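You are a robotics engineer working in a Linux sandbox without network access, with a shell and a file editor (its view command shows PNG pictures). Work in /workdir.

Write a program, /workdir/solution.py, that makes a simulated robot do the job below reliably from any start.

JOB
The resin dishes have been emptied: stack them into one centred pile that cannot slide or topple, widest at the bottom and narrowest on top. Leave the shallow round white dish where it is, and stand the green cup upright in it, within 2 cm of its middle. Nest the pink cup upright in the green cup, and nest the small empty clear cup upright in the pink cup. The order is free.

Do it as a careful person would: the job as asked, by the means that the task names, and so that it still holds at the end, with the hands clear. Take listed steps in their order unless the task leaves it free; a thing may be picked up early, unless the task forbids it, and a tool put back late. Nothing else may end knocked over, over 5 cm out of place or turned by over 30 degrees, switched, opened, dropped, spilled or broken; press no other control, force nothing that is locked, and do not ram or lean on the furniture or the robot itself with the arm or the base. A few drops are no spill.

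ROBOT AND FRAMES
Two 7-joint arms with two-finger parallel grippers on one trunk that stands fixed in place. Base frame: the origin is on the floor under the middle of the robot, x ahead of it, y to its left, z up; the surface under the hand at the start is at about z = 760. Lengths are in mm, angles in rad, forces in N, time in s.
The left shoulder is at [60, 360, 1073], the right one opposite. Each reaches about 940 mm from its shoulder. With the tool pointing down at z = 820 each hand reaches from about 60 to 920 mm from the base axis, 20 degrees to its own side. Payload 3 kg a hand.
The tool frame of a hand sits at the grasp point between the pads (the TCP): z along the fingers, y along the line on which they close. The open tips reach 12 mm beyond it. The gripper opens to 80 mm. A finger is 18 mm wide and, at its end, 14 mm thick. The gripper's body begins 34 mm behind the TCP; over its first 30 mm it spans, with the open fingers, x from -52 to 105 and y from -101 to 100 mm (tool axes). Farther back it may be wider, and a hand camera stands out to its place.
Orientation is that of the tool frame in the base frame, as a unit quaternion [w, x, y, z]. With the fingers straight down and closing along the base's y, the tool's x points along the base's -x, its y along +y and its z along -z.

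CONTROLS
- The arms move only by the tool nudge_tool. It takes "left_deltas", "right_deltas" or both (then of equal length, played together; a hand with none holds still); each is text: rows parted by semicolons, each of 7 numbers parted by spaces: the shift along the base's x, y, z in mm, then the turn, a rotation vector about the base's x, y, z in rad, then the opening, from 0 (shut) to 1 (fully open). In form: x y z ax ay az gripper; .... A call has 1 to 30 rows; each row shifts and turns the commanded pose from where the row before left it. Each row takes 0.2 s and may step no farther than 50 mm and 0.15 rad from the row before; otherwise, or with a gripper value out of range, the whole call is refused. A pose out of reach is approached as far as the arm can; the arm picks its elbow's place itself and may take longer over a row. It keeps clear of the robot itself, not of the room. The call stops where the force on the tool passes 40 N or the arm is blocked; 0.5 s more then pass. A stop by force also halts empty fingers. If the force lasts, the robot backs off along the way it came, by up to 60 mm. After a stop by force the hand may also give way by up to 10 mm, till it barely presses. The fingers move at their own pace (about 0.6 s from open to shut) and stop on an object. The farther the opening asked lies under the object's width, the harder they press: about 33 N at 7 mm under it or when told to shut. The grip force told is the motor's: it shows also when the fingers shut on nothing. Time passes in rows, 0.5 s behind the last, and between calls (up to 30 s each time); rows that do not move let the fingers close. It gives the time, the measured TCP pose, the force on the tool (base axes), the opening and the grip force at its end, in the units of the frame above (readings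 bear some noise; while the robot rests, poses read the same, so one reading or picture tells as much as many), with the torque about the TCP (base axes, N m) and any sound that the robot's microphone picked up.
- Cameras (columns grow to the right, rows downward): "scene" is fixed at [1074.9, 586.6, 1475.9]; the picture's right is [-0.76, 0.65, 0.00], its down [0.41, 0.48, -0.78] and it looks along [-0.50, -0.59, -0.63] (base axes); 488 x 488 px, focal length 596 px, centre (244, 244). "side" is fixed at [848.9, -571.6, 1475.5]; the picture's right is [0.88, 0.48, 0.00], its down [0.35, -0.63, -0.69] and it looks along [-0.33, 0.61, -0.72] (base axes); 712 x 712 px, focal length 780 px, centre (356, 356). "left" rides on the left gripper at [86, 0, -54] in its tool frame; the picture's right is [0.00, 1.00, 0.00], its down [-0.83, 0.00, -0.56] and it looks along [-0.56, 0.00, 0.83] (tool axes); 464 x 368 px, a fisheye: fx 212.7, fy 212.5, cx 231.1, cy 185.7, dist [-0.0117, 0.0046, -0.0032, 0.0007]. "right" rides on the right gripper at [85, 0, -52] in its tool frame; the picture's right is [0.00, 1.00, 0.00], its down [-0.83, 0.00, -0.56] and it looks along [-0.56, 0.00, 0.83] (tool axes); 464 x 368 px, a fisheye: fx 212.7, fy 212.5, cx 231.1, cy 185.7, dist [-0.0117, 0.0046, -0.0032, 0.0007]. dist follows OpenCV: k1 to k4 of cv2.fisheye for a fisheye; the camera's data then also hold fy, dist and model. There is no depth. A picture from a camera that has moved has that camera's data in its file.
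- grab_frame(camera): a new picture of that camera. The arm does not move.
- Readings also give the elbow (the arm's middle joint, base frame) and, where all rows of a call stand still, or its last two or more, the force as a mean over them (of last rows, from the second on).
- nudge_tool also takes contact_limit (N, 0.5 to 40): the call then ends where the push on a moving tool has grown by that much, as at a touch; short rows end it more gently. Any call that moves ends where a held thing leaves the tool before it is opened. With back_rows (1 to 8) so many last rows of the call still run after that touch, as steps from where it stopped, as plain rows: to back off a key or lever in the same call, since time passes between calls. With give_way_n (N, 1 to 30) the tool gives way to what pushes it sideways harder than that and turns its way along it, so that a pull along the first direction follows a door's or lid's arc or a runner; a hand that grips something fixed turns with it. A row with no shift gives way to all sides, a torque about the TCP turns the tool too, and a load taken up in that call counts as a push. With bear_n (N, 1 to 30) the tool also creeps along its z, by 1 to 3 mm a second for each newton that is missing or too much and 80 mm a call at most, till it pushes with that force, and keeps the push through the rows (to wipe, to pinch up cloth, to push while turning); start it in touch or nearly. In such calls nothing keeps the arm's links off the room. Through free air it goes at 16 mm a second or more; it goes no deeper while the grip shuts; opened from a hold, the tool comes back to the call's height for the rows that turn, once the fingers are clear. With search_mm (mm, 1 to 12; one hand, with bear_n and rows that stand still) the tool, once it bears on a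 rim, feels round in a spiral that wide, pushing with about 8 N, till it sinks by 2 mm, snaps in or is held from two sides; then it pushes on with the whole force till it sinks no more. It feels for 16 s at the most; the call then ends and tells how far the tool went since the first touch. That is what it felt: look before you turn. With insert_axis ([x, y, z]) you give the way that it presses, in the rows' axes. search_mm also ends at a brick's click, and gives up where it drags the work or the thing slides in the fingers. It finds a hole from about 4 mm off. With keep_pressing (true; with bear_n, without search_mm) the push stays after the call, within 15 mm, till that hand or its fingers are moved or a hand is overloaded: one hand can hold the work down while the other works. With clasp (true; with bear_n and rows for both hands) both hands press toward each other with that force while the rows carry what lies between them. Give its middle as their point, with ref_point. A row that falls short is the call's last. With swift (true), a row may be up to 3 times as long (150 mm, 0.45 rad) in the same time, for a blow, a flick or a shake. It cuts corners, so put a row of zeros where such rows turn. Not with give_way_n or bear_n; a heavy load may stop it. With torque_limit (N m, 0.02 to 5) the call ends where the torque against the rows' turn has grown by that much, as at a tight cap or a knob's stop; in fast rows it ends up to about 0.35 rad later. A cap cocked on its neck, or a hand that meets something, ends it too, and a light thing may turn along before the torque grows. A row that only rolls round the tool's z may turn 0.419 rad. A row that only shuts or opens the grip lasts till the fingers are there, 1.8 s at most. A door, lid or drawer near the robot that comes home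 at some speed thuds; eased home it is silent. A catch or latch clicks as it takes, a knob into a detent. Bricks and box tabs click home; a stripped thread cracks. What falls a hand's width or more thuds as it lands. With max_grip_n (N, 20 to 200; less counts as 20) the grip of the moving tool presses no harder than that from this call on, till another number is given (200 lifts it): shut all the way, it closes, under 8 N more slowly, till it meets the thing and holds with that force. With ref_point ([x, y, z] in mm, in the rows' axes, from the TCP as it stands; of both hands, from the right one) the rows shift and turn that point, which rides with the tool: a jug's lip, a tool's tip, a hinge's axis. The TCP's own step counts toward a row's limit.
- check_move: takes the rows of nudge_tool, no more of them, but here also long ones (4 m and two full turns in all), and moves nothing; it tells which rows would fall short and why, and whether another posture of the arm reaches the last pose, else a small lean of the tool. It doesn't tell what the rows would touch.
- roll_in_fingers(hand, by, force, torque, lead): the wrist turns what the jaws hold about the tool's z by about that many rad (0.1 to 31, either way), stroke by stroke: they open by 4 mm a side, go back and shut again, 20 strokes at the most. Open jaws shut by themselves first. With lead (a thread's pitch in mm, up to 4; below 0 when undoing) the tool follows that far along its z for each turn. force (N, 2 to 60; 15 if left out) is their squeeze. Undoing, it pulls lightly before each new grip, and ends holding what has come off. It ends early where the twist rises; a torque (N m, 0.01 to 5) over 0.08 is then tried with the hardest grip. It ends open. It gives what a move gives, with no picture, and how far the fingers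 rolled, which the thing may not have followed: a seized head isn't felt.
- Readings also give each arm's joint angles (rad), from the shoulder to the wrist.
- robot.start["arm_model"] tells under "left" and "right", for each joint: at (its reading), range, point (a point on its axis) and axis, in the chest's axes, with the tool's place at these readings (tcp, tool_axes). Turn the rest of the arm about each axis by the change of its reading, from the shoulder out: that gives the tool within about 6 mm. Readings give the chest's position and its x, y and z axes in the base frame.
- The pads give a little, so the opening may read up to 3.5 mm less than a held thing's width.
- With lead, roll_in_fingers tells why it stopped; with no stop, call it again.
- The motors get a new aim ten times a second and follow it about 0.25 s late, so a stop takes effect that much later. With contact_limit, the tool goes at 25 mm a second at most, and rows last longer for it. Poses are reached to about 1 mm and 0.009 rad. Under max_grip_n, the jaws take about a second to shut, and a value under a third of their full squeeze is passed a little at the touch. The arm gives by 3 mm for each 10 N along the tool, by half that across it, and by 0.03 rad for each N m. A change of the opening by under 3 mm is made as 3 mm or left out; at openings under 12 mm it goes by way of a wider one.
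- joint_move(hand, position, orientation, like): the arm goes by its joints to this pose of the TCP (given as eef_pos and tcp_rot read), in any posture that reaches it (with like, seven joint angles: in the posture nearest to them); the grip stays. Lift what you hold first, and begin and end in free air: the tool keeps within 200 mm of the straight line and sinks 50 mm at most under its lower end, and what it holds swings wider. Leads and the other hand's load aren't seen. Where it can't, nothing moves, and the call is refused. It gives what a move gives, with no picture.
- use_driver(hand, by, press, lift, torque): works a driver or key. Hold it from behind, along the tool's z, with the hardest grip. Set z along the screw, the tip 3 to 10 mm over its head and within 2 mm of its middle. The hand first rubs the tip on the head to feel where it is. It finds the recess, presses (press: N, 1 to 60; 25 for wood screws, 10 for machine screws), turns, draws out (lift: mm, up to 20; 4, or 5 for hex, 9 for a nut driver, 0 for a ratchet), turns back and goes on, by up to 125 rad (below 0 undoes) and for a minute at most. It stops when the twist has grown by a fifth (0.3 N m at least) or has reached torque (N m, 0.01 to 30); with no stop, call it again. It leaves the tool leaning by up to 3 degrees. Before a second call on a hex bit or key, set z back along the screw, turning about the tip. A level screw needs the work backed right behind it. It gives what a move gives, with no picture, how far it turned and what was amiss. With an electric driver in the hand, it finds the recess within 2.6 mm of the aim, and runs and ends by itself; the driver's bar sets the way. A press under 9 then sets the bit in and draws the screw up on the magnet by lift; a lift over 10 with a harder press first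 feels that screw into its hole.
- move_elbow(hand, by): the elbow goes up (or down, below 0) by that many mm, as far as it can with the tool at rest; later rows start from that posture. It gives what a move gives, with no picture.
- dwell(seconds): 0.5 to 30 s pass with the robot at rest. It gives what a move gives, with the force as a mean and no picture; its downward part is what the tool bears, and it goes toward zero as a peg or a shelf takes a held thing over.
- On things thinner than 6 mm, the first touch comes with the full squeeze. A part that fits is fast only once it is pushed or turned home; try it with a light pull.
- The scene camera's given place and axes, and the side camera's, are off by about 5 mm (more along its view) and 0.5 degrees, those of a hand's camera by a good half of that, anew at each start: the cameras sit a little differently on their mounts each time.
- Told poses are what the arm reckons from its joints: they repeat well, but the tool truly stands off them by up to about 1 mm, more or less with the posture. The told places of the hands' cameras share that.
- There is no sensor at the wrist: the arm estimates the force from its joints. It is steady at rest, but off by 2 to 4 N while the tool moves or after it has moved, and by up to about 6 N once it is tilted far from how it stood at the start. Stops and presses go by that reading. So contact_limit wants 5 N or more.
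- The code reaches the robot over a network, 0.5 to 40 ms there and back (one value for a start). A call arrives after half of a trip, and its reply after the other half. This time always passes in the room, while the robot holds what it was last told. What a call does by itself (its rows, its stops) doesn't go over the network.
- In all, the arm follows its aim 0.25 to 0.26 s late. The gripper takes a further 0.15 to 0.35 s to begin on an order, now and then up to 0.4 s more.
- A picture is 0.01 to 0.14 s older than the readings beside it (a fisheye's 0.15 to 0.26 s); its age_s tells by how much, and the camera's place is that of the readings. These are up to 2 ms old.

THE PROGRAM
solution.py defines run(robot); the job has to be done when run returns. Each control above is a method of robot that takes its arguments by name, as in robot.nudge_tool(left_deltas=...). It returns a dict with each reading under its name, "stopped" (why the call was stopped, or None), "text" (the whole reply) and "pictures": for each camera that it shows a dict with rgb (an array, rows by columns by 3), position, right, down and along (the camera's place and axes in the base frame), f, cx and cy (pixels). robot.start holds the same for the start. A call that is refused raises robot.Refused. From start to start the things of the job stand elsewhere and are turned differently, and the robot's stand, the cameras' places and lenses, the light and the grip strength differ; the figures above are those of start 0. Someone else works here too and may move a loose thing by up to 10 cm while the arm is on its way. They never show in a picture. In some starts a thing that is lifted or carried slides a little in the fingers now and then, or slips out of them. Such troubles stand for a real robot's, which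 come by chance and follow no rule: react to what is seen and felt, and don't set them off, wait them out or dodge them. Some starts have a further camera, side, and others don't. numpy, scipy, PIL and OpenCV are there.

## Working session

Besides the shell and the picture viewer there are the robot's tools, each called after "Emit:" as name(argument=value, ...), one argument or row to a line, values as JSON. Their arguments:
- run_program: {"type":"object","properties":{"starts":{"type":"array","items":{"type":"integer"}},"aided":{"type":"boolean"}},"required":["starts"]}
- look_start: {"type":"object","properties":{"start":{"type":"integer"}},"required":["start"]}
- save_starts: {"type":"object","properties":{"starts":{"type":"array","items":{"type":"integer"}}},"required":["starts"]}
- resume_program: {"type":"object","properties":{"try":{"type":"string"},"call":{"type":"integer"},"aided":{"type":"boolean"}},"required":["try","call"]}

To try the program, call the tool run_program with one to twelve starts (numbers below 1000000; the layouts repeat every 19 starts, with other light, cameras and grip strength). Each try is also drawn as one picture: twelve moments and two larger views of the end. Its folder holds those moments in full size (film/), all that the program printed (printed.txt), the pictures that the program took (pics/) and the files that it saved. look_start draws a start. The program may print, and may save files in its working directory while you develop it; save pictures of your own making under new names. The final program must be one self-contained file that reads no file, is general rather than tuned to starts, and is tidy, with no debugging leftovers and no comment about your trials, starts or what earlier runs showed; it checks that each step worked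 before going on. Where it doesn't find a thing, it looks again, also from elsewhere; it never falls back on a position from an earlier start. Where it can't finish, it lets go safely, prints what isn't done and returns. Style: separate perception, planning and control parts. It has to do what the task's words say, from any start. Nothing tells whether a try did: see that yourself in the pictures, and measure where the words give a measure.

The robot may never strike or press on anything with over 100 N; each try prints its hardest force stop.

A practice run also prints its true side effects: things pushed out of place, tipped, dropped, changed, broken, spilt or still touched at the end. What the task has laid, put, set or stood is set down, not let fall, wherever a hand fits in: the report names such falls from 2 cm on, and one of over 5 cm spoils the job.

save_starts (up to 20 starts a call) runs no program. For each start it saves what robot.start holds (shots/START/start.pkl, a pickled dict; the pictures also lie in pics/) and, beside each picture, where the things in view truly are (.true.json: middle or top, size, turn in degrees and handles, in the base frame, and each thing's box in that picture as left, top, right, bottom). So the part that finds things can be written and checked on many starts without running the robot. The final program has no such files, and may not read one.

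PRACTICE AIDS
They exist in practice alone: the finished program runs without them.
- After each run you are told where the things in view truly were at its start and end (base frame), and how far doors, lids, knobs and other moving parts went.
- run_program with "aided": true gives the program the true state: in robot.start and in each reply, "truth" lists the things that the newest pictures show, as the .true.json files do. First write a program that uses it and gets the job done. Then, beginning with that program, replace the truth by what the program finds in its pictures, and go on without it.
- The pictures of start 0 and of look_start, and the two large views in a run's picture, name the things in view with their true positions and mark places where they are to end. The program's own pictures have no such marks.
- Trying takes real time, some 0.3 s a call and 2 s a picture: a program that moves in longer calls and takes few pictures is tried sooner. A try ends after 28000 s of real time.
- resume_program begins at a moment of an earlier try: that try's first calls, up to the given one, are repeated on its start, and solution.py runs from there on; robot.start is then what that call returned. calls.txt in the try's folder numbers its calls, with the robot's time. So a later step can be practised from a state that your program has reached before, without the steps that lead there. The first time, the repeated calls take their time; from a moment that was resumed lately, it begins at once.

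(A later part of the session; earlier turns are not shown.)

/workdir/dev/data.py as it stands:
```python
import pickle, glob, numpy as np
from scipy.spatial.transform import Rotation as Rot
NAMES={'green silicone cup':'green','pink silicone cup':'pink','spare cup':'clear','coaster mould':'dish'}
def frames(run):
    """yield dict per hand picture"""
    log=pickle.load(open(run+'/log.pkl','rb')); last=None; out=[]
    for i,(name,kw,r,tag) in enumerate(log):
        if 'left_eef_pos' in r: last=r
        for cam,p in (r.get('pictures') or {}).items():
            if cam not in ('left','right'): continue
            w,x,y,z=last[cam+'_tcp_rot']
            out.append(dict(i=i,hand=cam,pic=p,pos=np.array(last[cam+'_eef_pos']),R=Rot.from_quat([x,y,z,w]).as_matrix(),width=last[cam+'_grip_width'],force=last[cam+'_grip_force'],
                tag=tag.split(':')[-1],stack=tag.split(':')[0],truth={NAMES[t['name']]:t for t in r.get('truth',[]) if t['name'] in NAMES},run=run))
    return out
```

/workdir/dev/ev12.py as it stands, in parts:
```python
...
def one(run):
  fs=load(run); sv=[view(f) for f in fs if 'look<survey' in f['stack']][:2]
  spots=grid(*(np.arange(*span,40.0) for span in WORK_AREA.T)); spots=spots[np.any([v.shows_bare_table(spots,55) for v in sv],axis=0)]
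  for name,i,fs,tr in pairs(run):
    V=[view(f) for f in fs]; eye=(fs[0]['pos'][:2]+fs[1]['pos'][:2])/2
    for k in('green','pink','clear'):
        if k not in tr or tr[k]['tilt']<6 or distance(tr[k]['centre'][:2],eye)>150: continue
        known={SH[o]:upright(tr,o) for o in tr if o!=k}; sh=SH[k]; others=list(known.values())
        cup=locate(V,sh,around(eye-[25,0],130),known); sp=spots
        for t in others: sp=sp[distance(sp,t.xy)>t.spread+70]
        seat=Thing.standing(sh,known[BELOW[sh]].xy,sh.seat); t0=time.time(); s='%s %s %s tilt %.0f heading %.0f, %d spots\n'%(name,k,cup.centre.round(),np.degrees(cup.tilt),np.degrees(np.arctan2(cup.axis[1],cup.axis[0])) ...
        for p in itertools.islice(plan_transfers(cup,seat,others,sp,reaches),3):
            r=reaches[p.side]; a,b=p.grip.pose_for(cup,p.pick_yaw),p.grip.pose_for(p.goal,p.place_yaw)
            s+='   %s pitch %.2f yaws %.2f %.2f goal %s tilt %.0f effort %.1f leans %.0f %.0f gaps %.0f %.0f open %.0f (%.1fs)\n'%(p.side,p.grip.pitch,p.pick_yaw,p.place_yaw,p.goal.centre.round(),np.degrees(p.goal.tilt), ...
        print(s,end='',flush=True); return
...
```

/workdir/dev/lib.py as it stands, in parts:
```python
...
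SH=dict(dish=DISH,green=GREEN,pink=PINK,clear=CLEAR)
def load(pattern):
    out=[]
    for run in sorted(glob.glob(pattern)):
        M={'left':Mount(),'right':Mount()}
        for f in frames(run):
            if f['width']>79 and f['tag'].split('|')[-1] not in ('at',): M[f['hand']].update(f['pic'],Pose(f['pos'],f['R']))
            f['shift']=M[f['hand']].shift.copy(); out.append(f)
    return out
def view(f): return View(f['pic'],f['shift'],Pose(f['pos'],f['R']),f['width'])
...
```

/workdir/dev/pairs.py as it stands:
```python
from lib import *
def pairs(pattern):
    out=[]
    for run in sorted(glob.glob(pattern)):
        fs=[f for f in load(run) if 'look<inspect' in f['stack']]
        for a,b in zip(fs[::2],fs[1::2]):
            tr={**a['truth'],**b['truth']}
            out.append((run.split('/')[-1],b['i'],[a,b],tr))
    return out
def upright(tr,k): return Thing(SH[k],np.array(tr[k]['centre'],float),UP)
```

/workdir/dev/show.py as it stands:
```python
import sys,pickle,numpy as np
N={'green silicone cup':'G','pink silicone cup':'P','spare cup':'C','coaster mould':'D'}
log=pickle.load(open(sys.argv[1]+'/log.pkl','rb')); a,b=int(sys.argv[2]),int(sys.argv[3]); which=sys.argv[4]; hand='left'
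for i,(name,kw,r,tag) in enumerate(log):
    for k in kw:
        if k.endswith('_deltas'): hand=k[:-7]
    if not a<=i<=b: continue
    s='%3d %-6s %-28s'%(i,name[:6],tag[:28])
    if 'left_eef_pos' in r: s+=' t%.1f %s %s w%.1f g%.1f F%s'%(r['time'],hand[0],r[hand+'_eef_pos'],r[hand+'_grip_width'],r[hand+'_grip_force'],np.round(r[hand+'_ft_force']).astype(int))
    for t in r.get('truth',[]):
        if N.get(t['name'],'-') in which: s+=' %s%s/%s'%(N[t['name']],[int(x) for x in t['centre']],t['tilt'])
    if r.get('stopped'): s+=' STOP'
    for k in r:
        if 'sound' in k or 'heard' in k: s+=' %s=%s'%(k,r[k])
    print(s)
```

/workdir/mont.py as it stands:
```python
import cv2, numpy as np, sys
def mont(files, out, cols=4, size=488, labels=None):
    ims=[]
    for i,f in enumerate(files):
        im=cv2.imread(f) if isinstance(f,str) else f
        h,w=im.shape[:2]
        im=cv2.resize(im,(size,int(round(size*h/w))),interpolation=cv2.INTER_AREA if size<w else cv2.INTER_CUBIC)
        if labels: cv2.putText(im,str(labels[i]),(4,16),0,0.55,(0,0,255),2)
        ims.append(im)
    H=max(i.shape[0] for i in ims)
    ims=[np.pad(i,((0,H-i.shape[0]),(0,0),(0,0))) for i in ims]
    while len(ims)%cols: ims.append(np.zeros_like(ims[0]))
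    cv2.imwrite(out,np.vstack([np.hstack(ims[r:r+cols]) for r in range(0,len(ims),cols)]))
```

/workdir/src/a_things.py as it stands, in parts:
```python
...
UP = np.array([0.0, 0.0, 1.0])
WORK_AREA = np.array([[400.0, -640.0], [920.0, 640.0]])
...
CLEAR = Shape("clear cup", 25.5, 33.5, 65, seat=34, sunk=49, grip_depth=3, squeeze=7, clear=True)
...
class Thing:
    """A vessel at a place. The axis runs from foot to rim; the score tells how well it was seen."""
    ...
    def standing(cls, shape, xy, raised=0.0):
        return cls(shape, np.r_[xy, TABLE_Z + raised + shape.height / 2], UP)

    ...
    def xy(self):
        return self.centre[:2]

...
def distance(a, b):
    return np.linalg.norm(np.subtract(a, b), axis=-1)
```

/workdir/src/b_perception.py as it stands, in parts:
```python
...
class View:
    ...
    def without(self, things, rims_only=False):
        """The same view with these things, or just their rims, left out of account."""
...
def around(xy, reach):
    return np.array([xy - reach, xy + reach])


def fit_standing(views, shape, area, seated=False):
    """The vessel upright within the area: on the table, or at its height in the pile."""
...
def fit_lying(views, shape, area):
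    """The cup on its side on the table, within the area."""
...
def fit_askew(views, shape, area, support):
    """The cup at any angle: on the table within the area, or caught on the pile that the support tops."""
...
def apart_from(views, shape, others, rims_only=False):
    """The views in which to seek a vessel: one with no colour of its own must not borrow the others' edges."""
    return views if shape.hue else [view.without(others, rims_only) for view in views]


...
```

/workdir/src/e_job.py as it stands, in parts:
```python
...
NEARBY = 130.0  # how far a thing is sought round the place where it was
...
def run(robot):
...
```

```bash
cd /workdir; python3 dev/show.py runs/019_start3 48 57 GD | cut -c1-200; python3 - <<'E'
import pickle
log=pickle.load(open('/workdir/runs/019_start3/log.pkl','rb'))
for i in (49,50,51,52,53):
    n,kw,r,tag=log[i]; print(i,n,kw,tag); print('   ',r.get('stopped'), r.get('right_tcp_rot'), r.get('right_joint angles'), r.get('right_ft_torque'))
E
grep -n "#4[5-9]\|#5[0-9]" runs/019_start3/out.txt | cut -c1-330
```

```text
 48 nudge_ follow<go<carry<aim<transfer t77.0 r [680.1, -72.7, 836.4] w59.4 g6.9 F[ 0 -1  0] G[681, -73, 814]/0 D[679, -72, 768]/0
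 49 grab_f look<aim<transfer<advance<wo G[681, -73, 814]/0 D[679, -72, 768]/0
 50 nudge_ follow<go<settle<lower<trans t78.1 r [680.1, -71.3, 836.3] w59.4 g7.3 F[ 0 -1  0] G[681, -72, 814]/0 D[679, -72, 768]/0
 51 nudge_ follow<lower<transfer<advanc t80.2 r [678.9, -70.7, 813.4] w59.1 g6.6 F[-1  0  0] G[680, -71, 792]/0 D[679, -72, 768]/0 STOP
 52 dwell  follow<lower<transfer<advanc t81.4 r [678.9, -70.5, 813.7] w59.1 g6.6 F[ 2 -1  2] G[679, -71, 792]/0 D[679, -72, 768]/0 STOP
 53 nudge_ set_fingers<let_go<transfer< t82.7 r [678.9, -70.8, 813.6] w80.1 g0.0 F[ 0 -1  0] G[679, -71, 792]/0 D[679, -72, 768]/0
 54 nudge_ follow<let_go<transfer<advan t84.0 r [678.8, -70.6, 854.2] w80.1 g0.1 F[2 1 0] G[679, -71, 792]/0 D[679, -72, 768]/0
 55 nudge_ follow<go<travel<inspect<fin t85.7 r [659.5, -31.4, 945.4] w80.1 g0.2 F[0 0 0] G[679, -71, 792]/0 D[679, -72, 768]/0
 56 grab_f look<inspect<find<advance<wo G[679, -71, 792]/0 D[679, -72, 768]/0
 57 nudge_ follow<go<travel<inspect<fin t87.3 r [742.4, -92.8, 945.9] w80.1 g0.0 F[ 0 -1 -1] G[679, -71, 792]/0 D[679, -72, 768]/0
49 grab_frame {'camera': 'right'} look<aim<transfer<advance<work<run<run:
    None None None None
50 nudge_tool {'right_deltas': '-0.5885 1.4255 0.0000 0.0020 0.0003 0.0013 0.7334; 0.0000 0.0000 0.0000 0.0000 0.0000 0.0000 0.7334'} follow<go<settle<lower<transfer<advance<work<run<run:
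    None [0.0, -0.174, 0.985, -0.001] [0.492, 0.709, -0.063, 1.656, 0.056, 0.778, 0.054] [0.08, 0.07, -0.12]
51 nudge_tool {'right_deltas': '-0.1962 0.0085 -7.7097 0.0007 0.0001 -0.0002 0.7334; -0.1962 0.0085 -7.7097 0.0007 0.0001 -0.0002 0.7334; -0.1962 0.0085 -7.7097 0.0007 0.0001 -0.0002 0.7334; 0.0000 0.0000 0.0000 0.0000 0.0000 0.0000 0.7334', 'contact_limit': 12} follow<lower<transfer<advance<work<run<run:
    stopped in row 4 (right hand): the force on the tool passed its limit at 40 N (the readings are from after the stop); the commanded pose is now the measured one [0.0, -0.174, 0.985, -0.001] [0.49, 0.75, -0.059, 1.653, 0.058, 0.742, 0.056] [0.03, -0.14, 0.04]
52 dwell {'seconds': 1.0} follow<lower<transfer<advance<work<run<run:
    stopped (right hand): the force on the tool passed its limit at 40 N (the readings are from after the stop); the commanded pose is now the measured one [0.0, -0.174, 0.985, -0.002] [0.492, 0.749, -0.061, 1.653, 0.056, 0.742, 0.056] [0.22, 0.31, 0.06]
53 nudge_tool {'right_deltas': '0.0000 0.0000 0.0000 0.0000 0.0000 0.0000 1.0000; 0.0000 0.0000 0.0000 0.0000 0.0000 0.0000 1.0000', 'max_grip_n': 20} set_fingers<let_go<transfer<advance<work<run<run:
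    None [0.0, -0.174, 0.985, -0.002] [0.49, 0.749, -0.061, 1.653, 0.056, 0.742, 0.056] [0.23, 0.2, 0.2]
18:  #47 t72.9 fit_held check_grip green cup [ 672.2 -145.3  823.2] tilt 27 score 0.50 | err [ 0.2 -1.3  0.2] true tilt 28 (0.1s)
19:  #49 t77.0 fit_held check_grip green cup [679.4 -74.4 815.2] tilt 0 score 0.50 | err [-1.6 -1.4  1.2] true tilt 0 (0.1s)
20:  #49 t77.0 fit_standing sight_support white dish [678.9 -73.  768.5] tilt 0 score 0.41 | err [-0.1 -1.   0.5] true tilt 0 (0.1s)
21:  #51 t80.2 STOP follow<lower<transfer<advance: stopped in row 4 (right hand): the force on the tool passed its limit at 40 N (the readings are from after the stop); the commanded pose is now the measured one
22:  #52 t81.4 STOP follow<lower<transfer<advance: stopped (right hand): the force on the tool passed its limit at 40 N (the readings are from after the stop); the commanded pose is now the measured one
23:  #58 t87.3 locate update green cup [678.5 -70.7 791.5] tilt 0 score 0.60 | err [-0.5  0.3 -0.5] true tilt 0 (0.2s)
24:  #58 t87.3 locate update white dish [678.7 -72.1 768.5] tilt 0 score 0.37 | err [-0.3 -0.1  0.5] true tilt 0 (0.3s)
```

```bash
cd /workdir; tail -22 runs/019_start13/out.txt | cut -c1-170; cat dev/v1.py; cd dev; python3 v1.py 019_start13:111,113
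```

```text
  #77 t112.7 fit_held check_grip pink cup [768.1 -76.5 857.1] tilt 1 score 0.49 | err [-0.9  0.5  0.1] true tilt 1 (0.1s)
  #77 t112.7 fit_standing sight_support green cup [767.2 -76.7 791.5] tilt 0 score 0.47 | err [-0.8  0.3 -0.5] true tilt 0 (0.1s)
  #86 t122.9 locate update pink cup [768.1 -76.8 815.5] tilt 0 score 0.61 | err [ 0.1  0.2 -0.5] true tilt 0 (0.2s)
  #86 t122.9 locate update white dish [766.9 -76.4 768.5] tilt 0 score 0.37 | err [ 0.9 -1.4  0.5] true tilt 0 (0.3s)
PLAN clear cup left pitch 0.42 yaws 0.00 -0.52 seat effort 8.0 (0.0s)
  #90 t129.4 refit confirm clear cup [703.5 313.3 792.5] tilt 0 score 0.54 | err [-0.5 -0.7 -0.5] true tilt 0 (0.0s)
  #92 t131.2 refit confirm clear cup [703.1 313.6 792.5] tilt 0 score 0.50 | err [-0.9 -0.4 -0.5] true tilt 0 (0.1s)
  #96 t135.2 fit_held pick clear cup [703.  314.  792.4] tilt 0 score 0.46 | err [-1.  -0.  -0.6] true tilt 0 (0.1s)
  #102 t141.0 fit_held check_grip clear cup [703.9 313.8 820.2] tilt 0 score 0.49 | err [-0.1 -0.2 -0.8] true tilt 0 (0.1s)
  #104 t147.3 fit_held check_grip clear cup [768.3 -77.  885.4] tilt 0 score 0.51 | err [ 0.3 -0.  -0.6] true tilt 0 (0.1s)
  #104 t147.3 fit_standing sight_support pink cup [767.9 -76.6 815.5] tilt 0 score 0.45 | err [-0.1  0.4 -0.5] true tilt 0 (0.1s)
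  #113 t158.6 locate update clear cup NONE | err [768.0, -77.0, 829.0] true tilt 0 (12.5s)
  #117 t175.9 locate survey clear cup NONE | err [768.0, -77.0, 829.0] true tilt 0 (20.0s)
  #123 t206.2 locate survey clear cup [ 911.7 -532.9  802.4] tilt 21 score 0.39 | err [ 143.7 -455.9  -26.6] true tilt 0 (18.9s)
  #127 t230.0 locate update clear cup NONE | err [768.0, -77.0, 829.0] true tilt 0 (6.9s)
  #131 t240.9 locate survey clear cup [ 835.9 -495.8  796.8] tilt 132 score 0.40 | err [  67.9 -418.8  -32.2] true tilt 0 (20.3s)
  #136 t266.4 locate update clear cup NONE | err [768.0, -77.0, 829.0] true tilt 0 (7.8s)
  #142 t287.4 locate survey clear cup [769.9 -79.4 826.5] tilt 0 score 0.42 | err [ 1.9 -2.4 -2.5] true tilt 0 (1.3s)
  #146 t291.7 locate update clear cup [769.3 -77.5 826.5] tilt 0 score 0.45 | err [ 1.3 -0.5 -2.5] true tilt 0 (0.2s)
  #146 t291.7 locate update white dish [767.7 -76.  768.5] tilt 0 score 0.36 | err [ 1.7 -0.   0.5] true tilt 0 (0.3s)
Done: the green, pink and clear cups are nested in the white dish.
END [([766.0, -76.0, 768.0], 0), ([768.0, -77.0, 792.0], 0), ([768.0, -77.0, 816.0], 0), ([768.0, -77.0, 829.0], 0)]
from lib import *
ims=[]
for spec in sys.argv[1:]:
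    run,calls=spec.split(':'); calls=[int(c) for c in calls.split(',')]
    for f in load('/workdir/runs/'+run):
        if f['i'] in calls:
            im=canvas(f,k=1); cv2.putText(im,'%s #%d'%(run,f['i']),(5,15),0,0.5,(0,255,255),1); ims.append(im)
n=min(4,len(ims)); ims+= [np.zeros_like(ims[0])]*(-len(ims)%n)
cv2.imwrite('/tmp/m.png',np.vstack([np.hstack(ims[i:i+n]) for i in range(0,len(ims),n)]))
```

View /tmp/m.png

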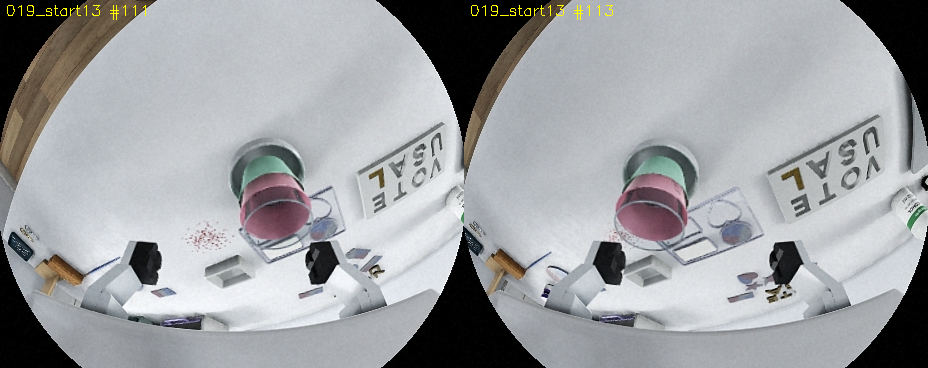

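```bash
cd /workdir/dev; cat > ev14.py <<'E'
from pairs import *
from multiprocessing import Pool
def one(run):
    out=[]
    for name,i,fs,tr in pairs(run):
        if not all(k in tr for k in('dish','green','pink')) or abs(tr['pink']['centre'][2]-816)>3 or tr['pink']['tilt']>4: continue
        T={k:upright(tr,k) for k in('dish','green','pink')}
        if distance(fs[0]['pos'][:2],T['pink'].xy)>170: continue
        V=[view(f) for f in fs]; c=tr.get('clear')
        true=bool(c) and distance(c['centre'][:2],T['pink'].xy)<4 and abs(c['centre'][2]-828.5)<3
        near=bool(c) and distance(c['centre'][:2],T['pink'].xy)<110
        T={k:Thing.standing(SH[k],t.xy,SH[k].seat) for k,t in T.items()}
        Vm=apart_from(V,CLEAR,list(T.values()),True)
        s=fit_standing(Vm,CLEAR,around(T['pink'].xy,20),seated=True)
        one=[fit_standing([v],CLEAR,around(T['pink'].xy,4),seated=True).score for v in Vm]
        eyes=[(v.lens.eye-s.centre) for v in V]
        out.append((name,i,'T' if true else 'near' if near else 'F',round(s.score,2),round(distance(s.xy,T['pink'].xy),1),np.round(one,2).tolist(),int(fs[0]['pos'][2]),[int(np.hypot(*e[:2])) for e in eyes]))
    return out
if __name__=='__main__':
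    runs=sorted(sum((glob.glob('/workdir/runs/'+p) for p in sys.argv[1:]),[]))
    with Pool(2) as p: R=sum(p.map(one,runs,1),[])
    for kind in('T','F','near'):
        for z in sorted({round(r[6],-1) for r in R}):
            a=sorted([r for r in R if r[2]==kind and round(r[6],-1)==z],key=lambda r:r[3]*(1 if kind=='T' else -1))
            if a: print(kind,z,len(a),'median',np.median([r[3] for r in a])); [print('    ',r) for r in a[:6]]
E
time python3 ev14.py '011_*' '013_*' '014_*' '017_*' '018_*' '019_*'; cd ..; grep -h "locate.*clear cup \[" runs/01[3-9]_*/out.txt | grep -v " tilt 0 " | cut -c1-150
```

```text
T 930 23 median 0.45
     ('011_start32', 86, 'T', np.float64(0.34), np.float64(1.9), [0.35, 0.36], 930, [145, 147])
     ('013_start13', 112, 'T', np.float64(0.34), np.float64(1.9), [0.34, 0.34], 930, [150, 150])
     ('011_start27', 87, 'T', np.float64(0.39), np.float64(1.3), [0.35, 0.43], 929, [104, 102])
     ('014_start6', 111, 'T', np.float64(0.41), np.float64(1.9), [0.45, 0.39], 929, [98, 56])
     ('011_start30', 87, 'T', np.float64(0.42), np.float64(1.2), [0.44, 0.41], 929, [98, 59])
     ('013_start10', 86, 'T', np.float64(0.42), np.float64(2.8), [0.47, 0.38], 930, [98, 58])
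T 940 10 median 0.435
     ('019_start7', 158, 'T', np.float64(0.42), np.float64(1.5), [0.44, 0.41], 945, [98, 55])
     ('017_start1', 101, 'T', np.float64(0.43), np.float64(2.2), [0.43, 0.44], 945, [99, 66])
     ('017_start5', 105, 'T', np.float64(0.43), np.float64(1.1), [0.45, 0.4], 945, [104, 60])
     ('018_start9', 137, 'T', np.float64(0.43), np.float64(1.4), [0.44, 0.42], 945, [97, 55])
     ('019_start15', 112, 'T', np.float64(0.43), np.float64(1.1), [0.44, 0.42], 945, [99, 82])
     ('019_start5', 112, 'T', np.float64(0.44), np.float64(2.1), [0.46, 0.43], 945, [104, 59])
T 950 14 median 0.44
     ('019_start13', 113, 'T', np.float64(0.35), np.float64(2.5), [0.36, 0.37], 946, [153, 154])
     ('019_start17', 110, 'T', np.float64(0.37), np.float64(0.2), [0.34, 0.41], 947, [150, 147])
     ('018_start17', 170, 'T', np.float64(0.38), np.float64(1.9), [0.33, 0.43], 946, [152, 149])
     ('019_start16', 101, 'T', np.float64(0.4), np.float64(4.0), [0.45, 0.35], 946, [95, 54])
     ('019_start2', 110, 'T', np.float64(0.42), np.float64(1.7), [0.43, 0.45], 946, [99, 59])
     ('018_start13', 145, 'T', np.float64(0.43), np.float64(0.3), [0.41, 0.45], 946, [94, 86])
F 930 31 median 0.17
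     ('013_start5', 64, 'F', np.float64(0.26), np.float64(5.8), [0.45, 0.39], 929, [87, 57])
     ('011_start27', 62, 'F', np.float64(0.25), np.float64(6.3), [0.42, 0.42], 929, [90, 56])
     ('013_start1', 63, 'F', np.float64(0.24), np.float64(6.1), [0.45, 0.44], 930, [87, 55])
     ('013_start8', 62, 'F', np.float64(0.23), np.float64(6.4), [0.41, 0.4], 930, [84, 55])
     ('014_start1', 60, 'F', np.float64(0.23), np.float64(6.5), [0.42, 0.38], 930, [87, 55])
     ('014_start8', 61, 'F', np.float64(0.22), np.float64(6.5), [0.38, 0.39], 929, [94, 50])
F 940 14 median 0.17
     ('018_start13', 119, 'F', np.float64(0.22), np.float64(13.7), [0.21, 0.2], 945, [171, 176])
     ('018_start13', 91, 'F', np.float64(0.2), np.float64(5.5), [0.36, 0.33], 945, [89, 82])
     ('017_start15', 192, 'F', np.float64(0.19), np.float64(9.2), [0.23, 0.25], 945, [90, 75])
     ('019_start10', 107, 'F', np.float64(0.19), np.float64(10.6), [0.2, 0.35], 945, [96, 49])
     ('017_start0', 73, 'F', np.float64(0.18), np.float64(8.1), [0.26, 0.27], 945, [94, 57])
     ('017_start1', 68, 'F', np.float64(0.17), np.float64(6.4), [0.28, 0.29], 945, [88, 56])
F 950 16 median 0.18
     ('019_start5', 86, 'F', np.float64(0.26), np.float64(3.8), [0.46, 0.39], 946, [89, 58])
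     ('017_start16', 89, 'F', np.float64(0.22), np.float64(13.7), [0.18, 0.18], 946, [150, 230])
     ('019_start7', 83, 'F', np.float64(0.22), np.float64(6.0), [0.36, 0.33], 946, [90, 55])
     ('017_start15', 74, 'F', np.float64(0.19), np.float64(9.5), [0.23, 0.24], 946, [90, 76])
     ('017_start5', 72, 'F', np.float64(0.19), np.float64(3.9), [0.24, 0.3], 946, [100, 55])
     ('018_start7', 66, 'F', np.float64(0.19), np.float64(5.8), [0.32, 0.33], 946, [89, 55])
near 930 16 median 0.19
     ('014_start4', 167, 'near', np.float64(0.23), np.float64(12.8), [0.25, 0.35], 929, [103, 26])
     ('013_start1', 103, 'near', np.float64(0.22), np.float64(4.1), [0.31, 0.39], 930, [103, 65])
     ('013_start1', 141, 'near', np.float64(0.21), np.float64(4.4), [0.29, 0.39], 929, [102, 65])
     ('013_start1', 122, 'near', np.float64(0.2), np.float64(4.1), [0.24, 0.37], 929, [103, 63])
     ('013_start4', 88, 'near', np.float64(0.2), np.float64(10.2), [0.27, 0.31], 929, [106, 28])
     ('013_start8', 113, 'near', np.float64(0.2), np.float64(13.5), [0.18, 0.21], 930, [129, 138])
near 940 2 median 0.215
     ('019_start7', 105, 'near', np.float64(0.22), np.float64(14.2), [0.25, 0.29], 945, [96, 24])
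     ('019_start9', 109, 'near', np.float64(0.21), np.float64(10.1), [0.2, 0.21], 945, [117, 37])
near 950 1 median 0.18
     ('019_start17', 84, 'near', np.float64(0.18), np.float64(4.3), [0.23, 0.13], 946, [145, 182])
  #89 t121.7 locate inspect clear cup [ 590.1 -189.9  859.1] tilt 47 score 0.42 | err [0.1 0.1 0.1] true tilt 46 (11.3s)
  #85 t109.6 locate inspect clear cup [554.7 -80.4 789.3] tilt 83 score 0.49 | err [ 0.7 -0.4 -1.7] true tilt 83 (11.7s)
  #103 t160.4 locate inspect clear cup [554.9 -80.9 789.3] tilt 83 score 0.51 | err [ 0.9 -0.9 -1.7] true tilt 83 (1.4s)
  #122 t202.9 locate inspect clear cup [553.4 -80.8 789.3] tilt 83 score 0.49 | err [-0.6 -0.8 -1.7] true tilt 83 (1.4s)
  #141 t244.6 locate inspect clear cup [554.9 -80.9 789.3] tilt 83 score 0.51 | err [ 0.9 -0.9 -1.7] true tilt 83 (1.4s)
  #88 t118.2 locate inspect clear cup [ 597.4 -155.6  789.3] tilt 83 score 0.49 | err [-0.6  1.4 -1.7] true tilt 83 (11.7s)
  #103 t148.4 locate confirm clear cup [ 595.9 -156.   792.9] tilt 80 score 0.51 | err [-2.1  1.   1.9] true tilt 83 (11.1s)
  #114 t180.0 locate confirm clear cup [ 598.  -157.1  784.1] tilt 80 score 0.48 | err [-0.  -0.1 -6.9] true tilt 83 (11.1s)
  #86 t114.6 locate inspect clear cup [579.9  79.5 789.1] tilt 82 score 0.53 | err [-1.1 -0.5 -1.9] true tilt 83 (11.6s)
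  #85 t109.2 locate inspect clear cup [697.   26.4 789.3] tilt 83 score 0.45 | err [-1.  -0.6 -1.7] true tilt 83 (11.7s)
  #92 t134.8 locate inspect clear cup [697.2  26.6 789.3] tilt 83 score 0.40 | err [-0.8 -0.4 -1.7] true tilt 83 (11.6s)
  #104 t166.5 locate confirm clear cup [700.9  27.1 789.3] tilt 83 score 0.52 | err [ 2.9  0.1 -1.7] true tilt 83 (1.4s)
  #113 t187.7 locate inspect clear cup [697.1  26.3 789.3] tilt 83 score 0.39 | err [-0.9 -0.7 -1.7] true tilt 83 (11.4s)
  #120 t213.4 locate inspect clear cup [696.9  26.2 789.3] tilt 83 score 0.41 | err [-1.1 -0.8 -1.7] true tilt 83 (11.5s)
  #132 t244.4 locate confirm clear cup [700.1  27.  789.3] tilt 83 score 0.53 | err [ 2.1  0.  -1.7] true tilt 83 (1.4s)
  #91 t134.0 locate survey clear cup [596.3 -94.1 789.3] tilt 83 score 0.46 | err [ 1.3 -0.1 -1.7] true tilt 83 (10.6s)
  #96 t150.5 locate update clear cup [596.8 -93.  789.3] tilt 83 score 0.50 | err [ 1.8  1.  -1.7] true tilt 83 (1.3s)
  #82 t101.6 locate update clear cup [570.  -84.1 789.3] tilt 83 score 0.50 | err [ 0.  -1.1 -1.7] true tilt 83 (1.3s)
  #167 t218.8 locate update clear cup [ 615.5 -151.   789.3] tilt 83 score 0.47 | err [ 0.5  1.  -1.7] true tilt 83 (1.3s)
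  #84 t103.8 locate update clear cup [697.1  30.6 789.3] tilt 83 score 0.51 | err [-0.9 -1.4 -1.7] true tilt 83 (1.3s)
  #105 t128.1 locate update clear cup [ 590.8 -139.8  789.3] tilt 83 score 0.53 | err [ 0.8  0.2 -1.7] true tilt 83 (1.1s)
  #109 t145.4 locate update clear cup [ 696.8 -256.   789.3] tilt 83 score 0.52 | err [-1.2  0.  -1.7] true tilt 83 (1.1s)
real	0m21.949s
user	0m38.819s
sys	0m4.112s
```

```bash
cd /workdir; cat > dev/gaps.py <<'E'
import glob,pickle,sys,collections,numpy as np
N={'green silicone cup':'G','pink silicone cup':'P','spare cup':'C'}
R=collections.defaultdict(list)
for pat in sys.argv[1:]:
  for f in sorted(glob.glob('runs/'+pat+'/log.pkl')):
    log=pickle.load(open(f,'rb'))
    for i,(n,kw,r,tag) in enumerate(log):
        if tag.startswith('follow<lower<transfer') and n=='nudge_tool' and 'truth' in r and i+2<len(log):
            side=[k for k in kw if k.endswith('_deltas')][0][:-7]; p=np.array(r[side+'_eef_pos'])
            c=[t for t in r['truth'] if t['name'] in N and np.hypot(*(p[:2]-t['centre'][:2]))<40]
            if not c: continue
            c=max(c,key=lambda t:t['centre'][2]); after=[t for t in log[i+2][2]['truth'] if t['name']==c['name']]
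            if after: R[N[c['name']],after[0]['centre'][2]>790 and after[0]['centre'][2]!=793].append((c['centre'][2]-after[0]['centre'][2],round(np.linalg.norm(r[side+'_ft_force'])),bool(r['stopped'])))
for k in sorted(R):
    a=np.array(R[k]); print(k,len(a),'drop',sorted(collections.Counter(a[:,0].tolist()).items()),'force',np.percentile(a[:,1],[50,90,100]),'stops',a[:,2].sum())
E
python3 dev/gaps.py '011_*' '013_*' '014_*' '017_*' '018_*' '019_*'
```

```text
('C', False) 8 drop [(0.0, 4), (1.0, 4)] force [2.5 6.3 7. ] stops 0.0
('C', True) 29 drop [(-1.0, 7), (0.0, 15), (1.0, 5), (2.0, 2)] force [2. 5. 6.] stops 0.0
('G', True) 31 drop [(0.0, 20), (1.0, 10), (2.0, 1)] force [2. 3. 7.] stops 1.0
('P', False) 5 drop [(0.0, 1), (1.0, 3), (2.0, 1)] force [ 6.  10.8 12. ] stops 0.0
('P', True) 31 drop [(-2.0, 3), (-1.0, 10), (0.0, 11), (1.0, 6), (2.0, 1)] force [2. 3. 4.] stops 0.0
```

```bash
cd /workdir/dev; cat > ev15.py <<'E'
from lib import *
from multiprocessing import Pool
def one(run):
    fs=load(run); out=[]; sv=[f for f in fs if 'look<survey' in f['stack']]
    for a,b in list(zip(sv[::2],sv[1::2]))[:4]:
        tr={**a['truth'],**b['truth']}
        T=[Thing(SH[k],np.array(t['centre'],float),UP) for k,t in tr.items()]
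        V=[view(f).without([replace(t,shape=replace(t.shape,foot_radius=t.shape.foot_radius+6,rim_radius=t.shape.rim_radius+6)) for t in T]) for f in(a,b)]
        r=[fit_standing(V,CLEAR,WORK_AREA),fit_lying(V,CLEAR,WORK_AREA),fit_askew(V,CLEAR,WORK_AREA,None)]
        print(run.split('/')[-1],b['i'],' | '.join('%.2f %s'%(t.score,t.xy.round()) for t in r),flush=True)
if __name__=='__main__':
    runs=sorted(sum((glob.glob('/workdir/runs/'+p) for p in sys.argv[1:]),[]))
    with Pool(2) as p: p.map(one,runs,1)
E
time python3 ev15.py '019_*' '017_start0' '017_start1' '017_start18' '011_start2[3-7]' '011_start3[0-3]'
```

```text
011_start24 4 0.28 [ 770. -490.] | 0.32 [543. 589.] | 0.38 [439. 408.]
011_start23 4 0.22 [564. 614.] | 0.32 [587. 644.] | 0.36 [841. -62.]
011_start25 4 0.21 [ 638. -648.] | 0.28 [592. -95.] | 0.35 [907. 178.]
011_start27 4 0.25 [ 774. -455.] | 0.33 [599. 614.] | 0.38 [ 440. -420.]
011_start30 4 0.20 [ 596. -233.] | 0.31 [ 594. -236.] | 0.35 [ 594. -247.]
011_start32 4 0.26 [ 810. -452.] | 0.30 [585. 635.] | 0.35 [485. 463.]
011_start33 4 0.27 [ 809. -489.] | 0.32 [590. 592.] | 0.38 [554. 251.]
017_start0 4 0.23 [ 815. -455.] | 0.34 [ 551. -193.] | 0.35 [841. -62.]
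017_start18 4 0.22 [ 810. -412.] | 0.29 [551. 188.] | 0.36 [552. 179.]
017_start1 4 0.28 [ 770. -493.] | 0.31 [541. 590.] | 0.38 [446. 381.]
019_start10 4 0.24 [ 773. -453.] | 0.33 [599. 622.] | 0.38 [441.  61.]
019_start13 4 0.23 [ 815. -453.] | 0.32 [588. 636.] | 0.35 [841. -65.]
019_start13 117 0.23 [ 815. -452.] | 0.32 [589. 634.] | 0.36 [ 486. -173.]
019_start15 4 0.20 [791. 103.] | 0.26 [594. 506.] | 0.35 [ 920. -641.]
019_start13 123 0.22 [ 894. -608.] | 0.29 [923. 553.] | 0.39 [ 910. -530.]
019_start16 4 0.26 [ 769. -450.] | 0.34 [597. 619.] | 0.37 [436. 401.]
019_start13 131 0.30 [ 815. -487.] | 0.28 [ 907. -626.] | 0.40 [ 840. -497.]
019_start17 4 0.21 [ 646. -649.] | 0.29 [595. 113.] | 0.34 [905. 178.]
019_start2 4 0.23 [ 608. -284.] | 0.31 [587. 590.] | 0.36 [ 840. -108.]
019_start3 4 0.24 [ 812. -491.] | 0.31 [589. 598.] | 0.37 [ 876. -639.]
019_start5 4 0.24 [ 773. -497.] | 0.31 [539. 593.] | 0.38 [439. 407.]
019_start7 4 0.27 [ 769. -493.] | 0.31 [541. 589.] | 0.39 [437. 402.]
019_start9 4 0.19 [914. -57.] | 0.30 [ 592. -543.] | 0.34 [ 592. -422.]
real	3m26.664s
user	6m32.422s
sys	0m0.891s
```

```bash
cd /workdir/dev; cat > ev16.py <<'E'
from pairs import *
from multiprocessing import Pool
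def one(run):
    for name,i,fs,tr in pairs(run):
        if not all(k in tr for k in('dish','green','pink')) or abs(tr['pink']['centre'][2]-816)>3 or tr['pink']['tilt']>4: continue
        T={k:upright(tr,k) for k in('dish','green','pink')}; c=tr.get('clear')
        if distance(fs[0]['pos'][:2],T['pink'].xy)>100 or c and distance(c['centre'][:2],T['pink'].xy)<240: continue
        T={k:Thing.standing(SH[k],t.xy,SH[k].seat) for k,t in T.items()}; V=[view(f) for f in fs]; area=around(T['pink'].xy,NEARBY)
        A,B=(apart_from(V,CLEAR,list(T.values()),r) for r in(False,True))
        r=[fit_standing(A,CLEAR,area),fit_lying(A,CLEAR,area),fit_askew(B,CLEAR,area,T['pink'])]
        print(name,i,' | '.join('%.2f %s'%(t.score,(t.centre-T['pink'].centre).round()) for t in r),int(np.degrees(r[2].tilt)),flush=True); return
if __name__=='__main__':
    runs=sorted(sum((glob.glob('/workdir/runs/'+p) for p in sys.argv[1:]),[]))
    with Pool(2) as p: p.map(one,runs,1)
E
time python3 ev16.py '019_*' '017_*' '011_*'
```

```text
011_start12 67 0.19 [ 10.  21. -23.] | 0.22 [ 19.   1. -26.] | 0.27 [-89. 126. -10.] 77
011_start22 63 0.19 [-19.   2. -23.] | 0.22 [  3. -15. -26.] | 0.19 [68. 21. 48.] 11
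011_start23 66 0.18 [  3.  12. -23.] | 0.21 [-86.  12. -26.] | 0.24 [-86.   5. -30.] 84
011_start24 59 0.20 [-26.   3. -23.] | 0.27 [-116.  118.  -26.] | 0.35 [-118.  112.  -22.] 86
011_start25 59 0.18 [ 10. -18. -23.] | 0.23 [-20.  -1. -26.] | 0.26 [ -96. -118.   -9.] 79
011_start27 62 0.20 [ 17.  -7. -23.] | 0.25 [ 30.   7. -26.] | 0.29 [106. 139. -41.] 60
011_start29 63 0.18 [ 11.  18. -23.] | 0.23 [  6. -16. -26.] | 0.24 [-42.   7.  28.] 60
011_start30 61 0.18 [ -8.  13. -23.] | 0.26 [ -89. -134.  -26.] | 0.28 [ -89. -126.  -20.] 79
011_start32 62 0.21 [ 32. -23. -23.] | 0.24 [ 93.  49. -26.] | 0.32 [ 83.  54. -13.] 39
011_start33 63 0.20 [-14.  16. -23.] | 0.31 [-104.  132.  -26.] | 0.33 [-103.  113.  -31.] 83
011_start35 63 0.21 [-19.   1. -23.] | 0.30 [-106. -125.  -26.] | 0.30 [-107. -123.  -19.] 84
011_start34 60 0.19 [-13.   0. -23.] | 0.24 [-16. -34. -26.] | 0.21 [-16. -68. -28.] 81
017_start0 73 0.18 [  6. -19. -23.] | 0.24 [-49.  14. -26.] | 0.27 [-40.   1. -34.] 77
017_start1 68 0.18 [ -4. -26. -23.] | 0.22 [  4.  13. -26.] | 0.37 [-133. -123.  -26.] 91
017_start16 65 0.21 [-23.   1. -23.] | 0.28 [-107. -134.  -26.] | 0.27 [-108. -125.  -16.] 83
017_start15 74 0.21 [-16.  -2. -23.] | 0.25 [-17. -36. -26.] | 0.21 [-17.  72. -35.] 83
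017_start5 72 0.19 [-17.  -2. -23.] | 0.30 [-119.  141.  -26.] | 0.32 [-120.  133.  -26.] 86
017_start3 76 0.18 [ -6.  15. -23.] | 0.20 [  3. -15. -26.] | 0.19 [-129.  -72.  -39.] 74
017_start9 66 0.21 [ 106. -132.  -23.] | 0.24 [ 13.  11. -26.] | 0.29 [ 134. -138.  -26.] 51
019_start10 107 0.19 [ 10.  24. -23.] | 0.22 [-92.  45. -26.] | 0.25 [-40.   7.  43.] 62
019_start13 86 0.19 [-18.  -9. -23.] | 0.22 [102.  30. -26.] | 0.30 [ 99. 146. -36.] 59
019_start15 85 0.20 [-14.  -2. -23.] | 0.24 [-14. -35. -26.] | 0.21 [-14.  62. -32.] 83
019_start16 80 0.21 [-23.  -1. -23.] | 0.24 [-107. -125.  -26.] | 0.24 [-33.  -6. -35.] 75
019_start17 61 0.18 [-16.  -1. -23.] | 0.21 [ 33.   8. -26.] | 0.28 [102. -67. -19.] 137
019_start2 85 0.19 [-21.  24. -23.] | 0.22 [ 10.  -9. -26.] | 0.26 [-63.  -1.  24.] 88
019_start3 82 0.18 [ -9.  15. -23.] | 0.22 [  4. -15. -26.] | 0.21 [-66.   8.  56.] 60
019_start5 86 0.21 [-22.  -7. -23.] | 0.32 [-112. -135.  -26.] | 0.38 [-112. -140.  -37.] 86
019_start7 83 0.19 [ 12. -11. -23.] | 0.25 [-85. -14. -26.] | 0.27 [-85. -14. -24.] 83
019_start9 61 0.21 [ 108. -132.  -23.] | 0.24 [ 11.  11. -26.] | 0.28 [ 131. -135.  -21.] 51
real	3m40.332s
user	7m3.527s
sys	0m1.673s
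```

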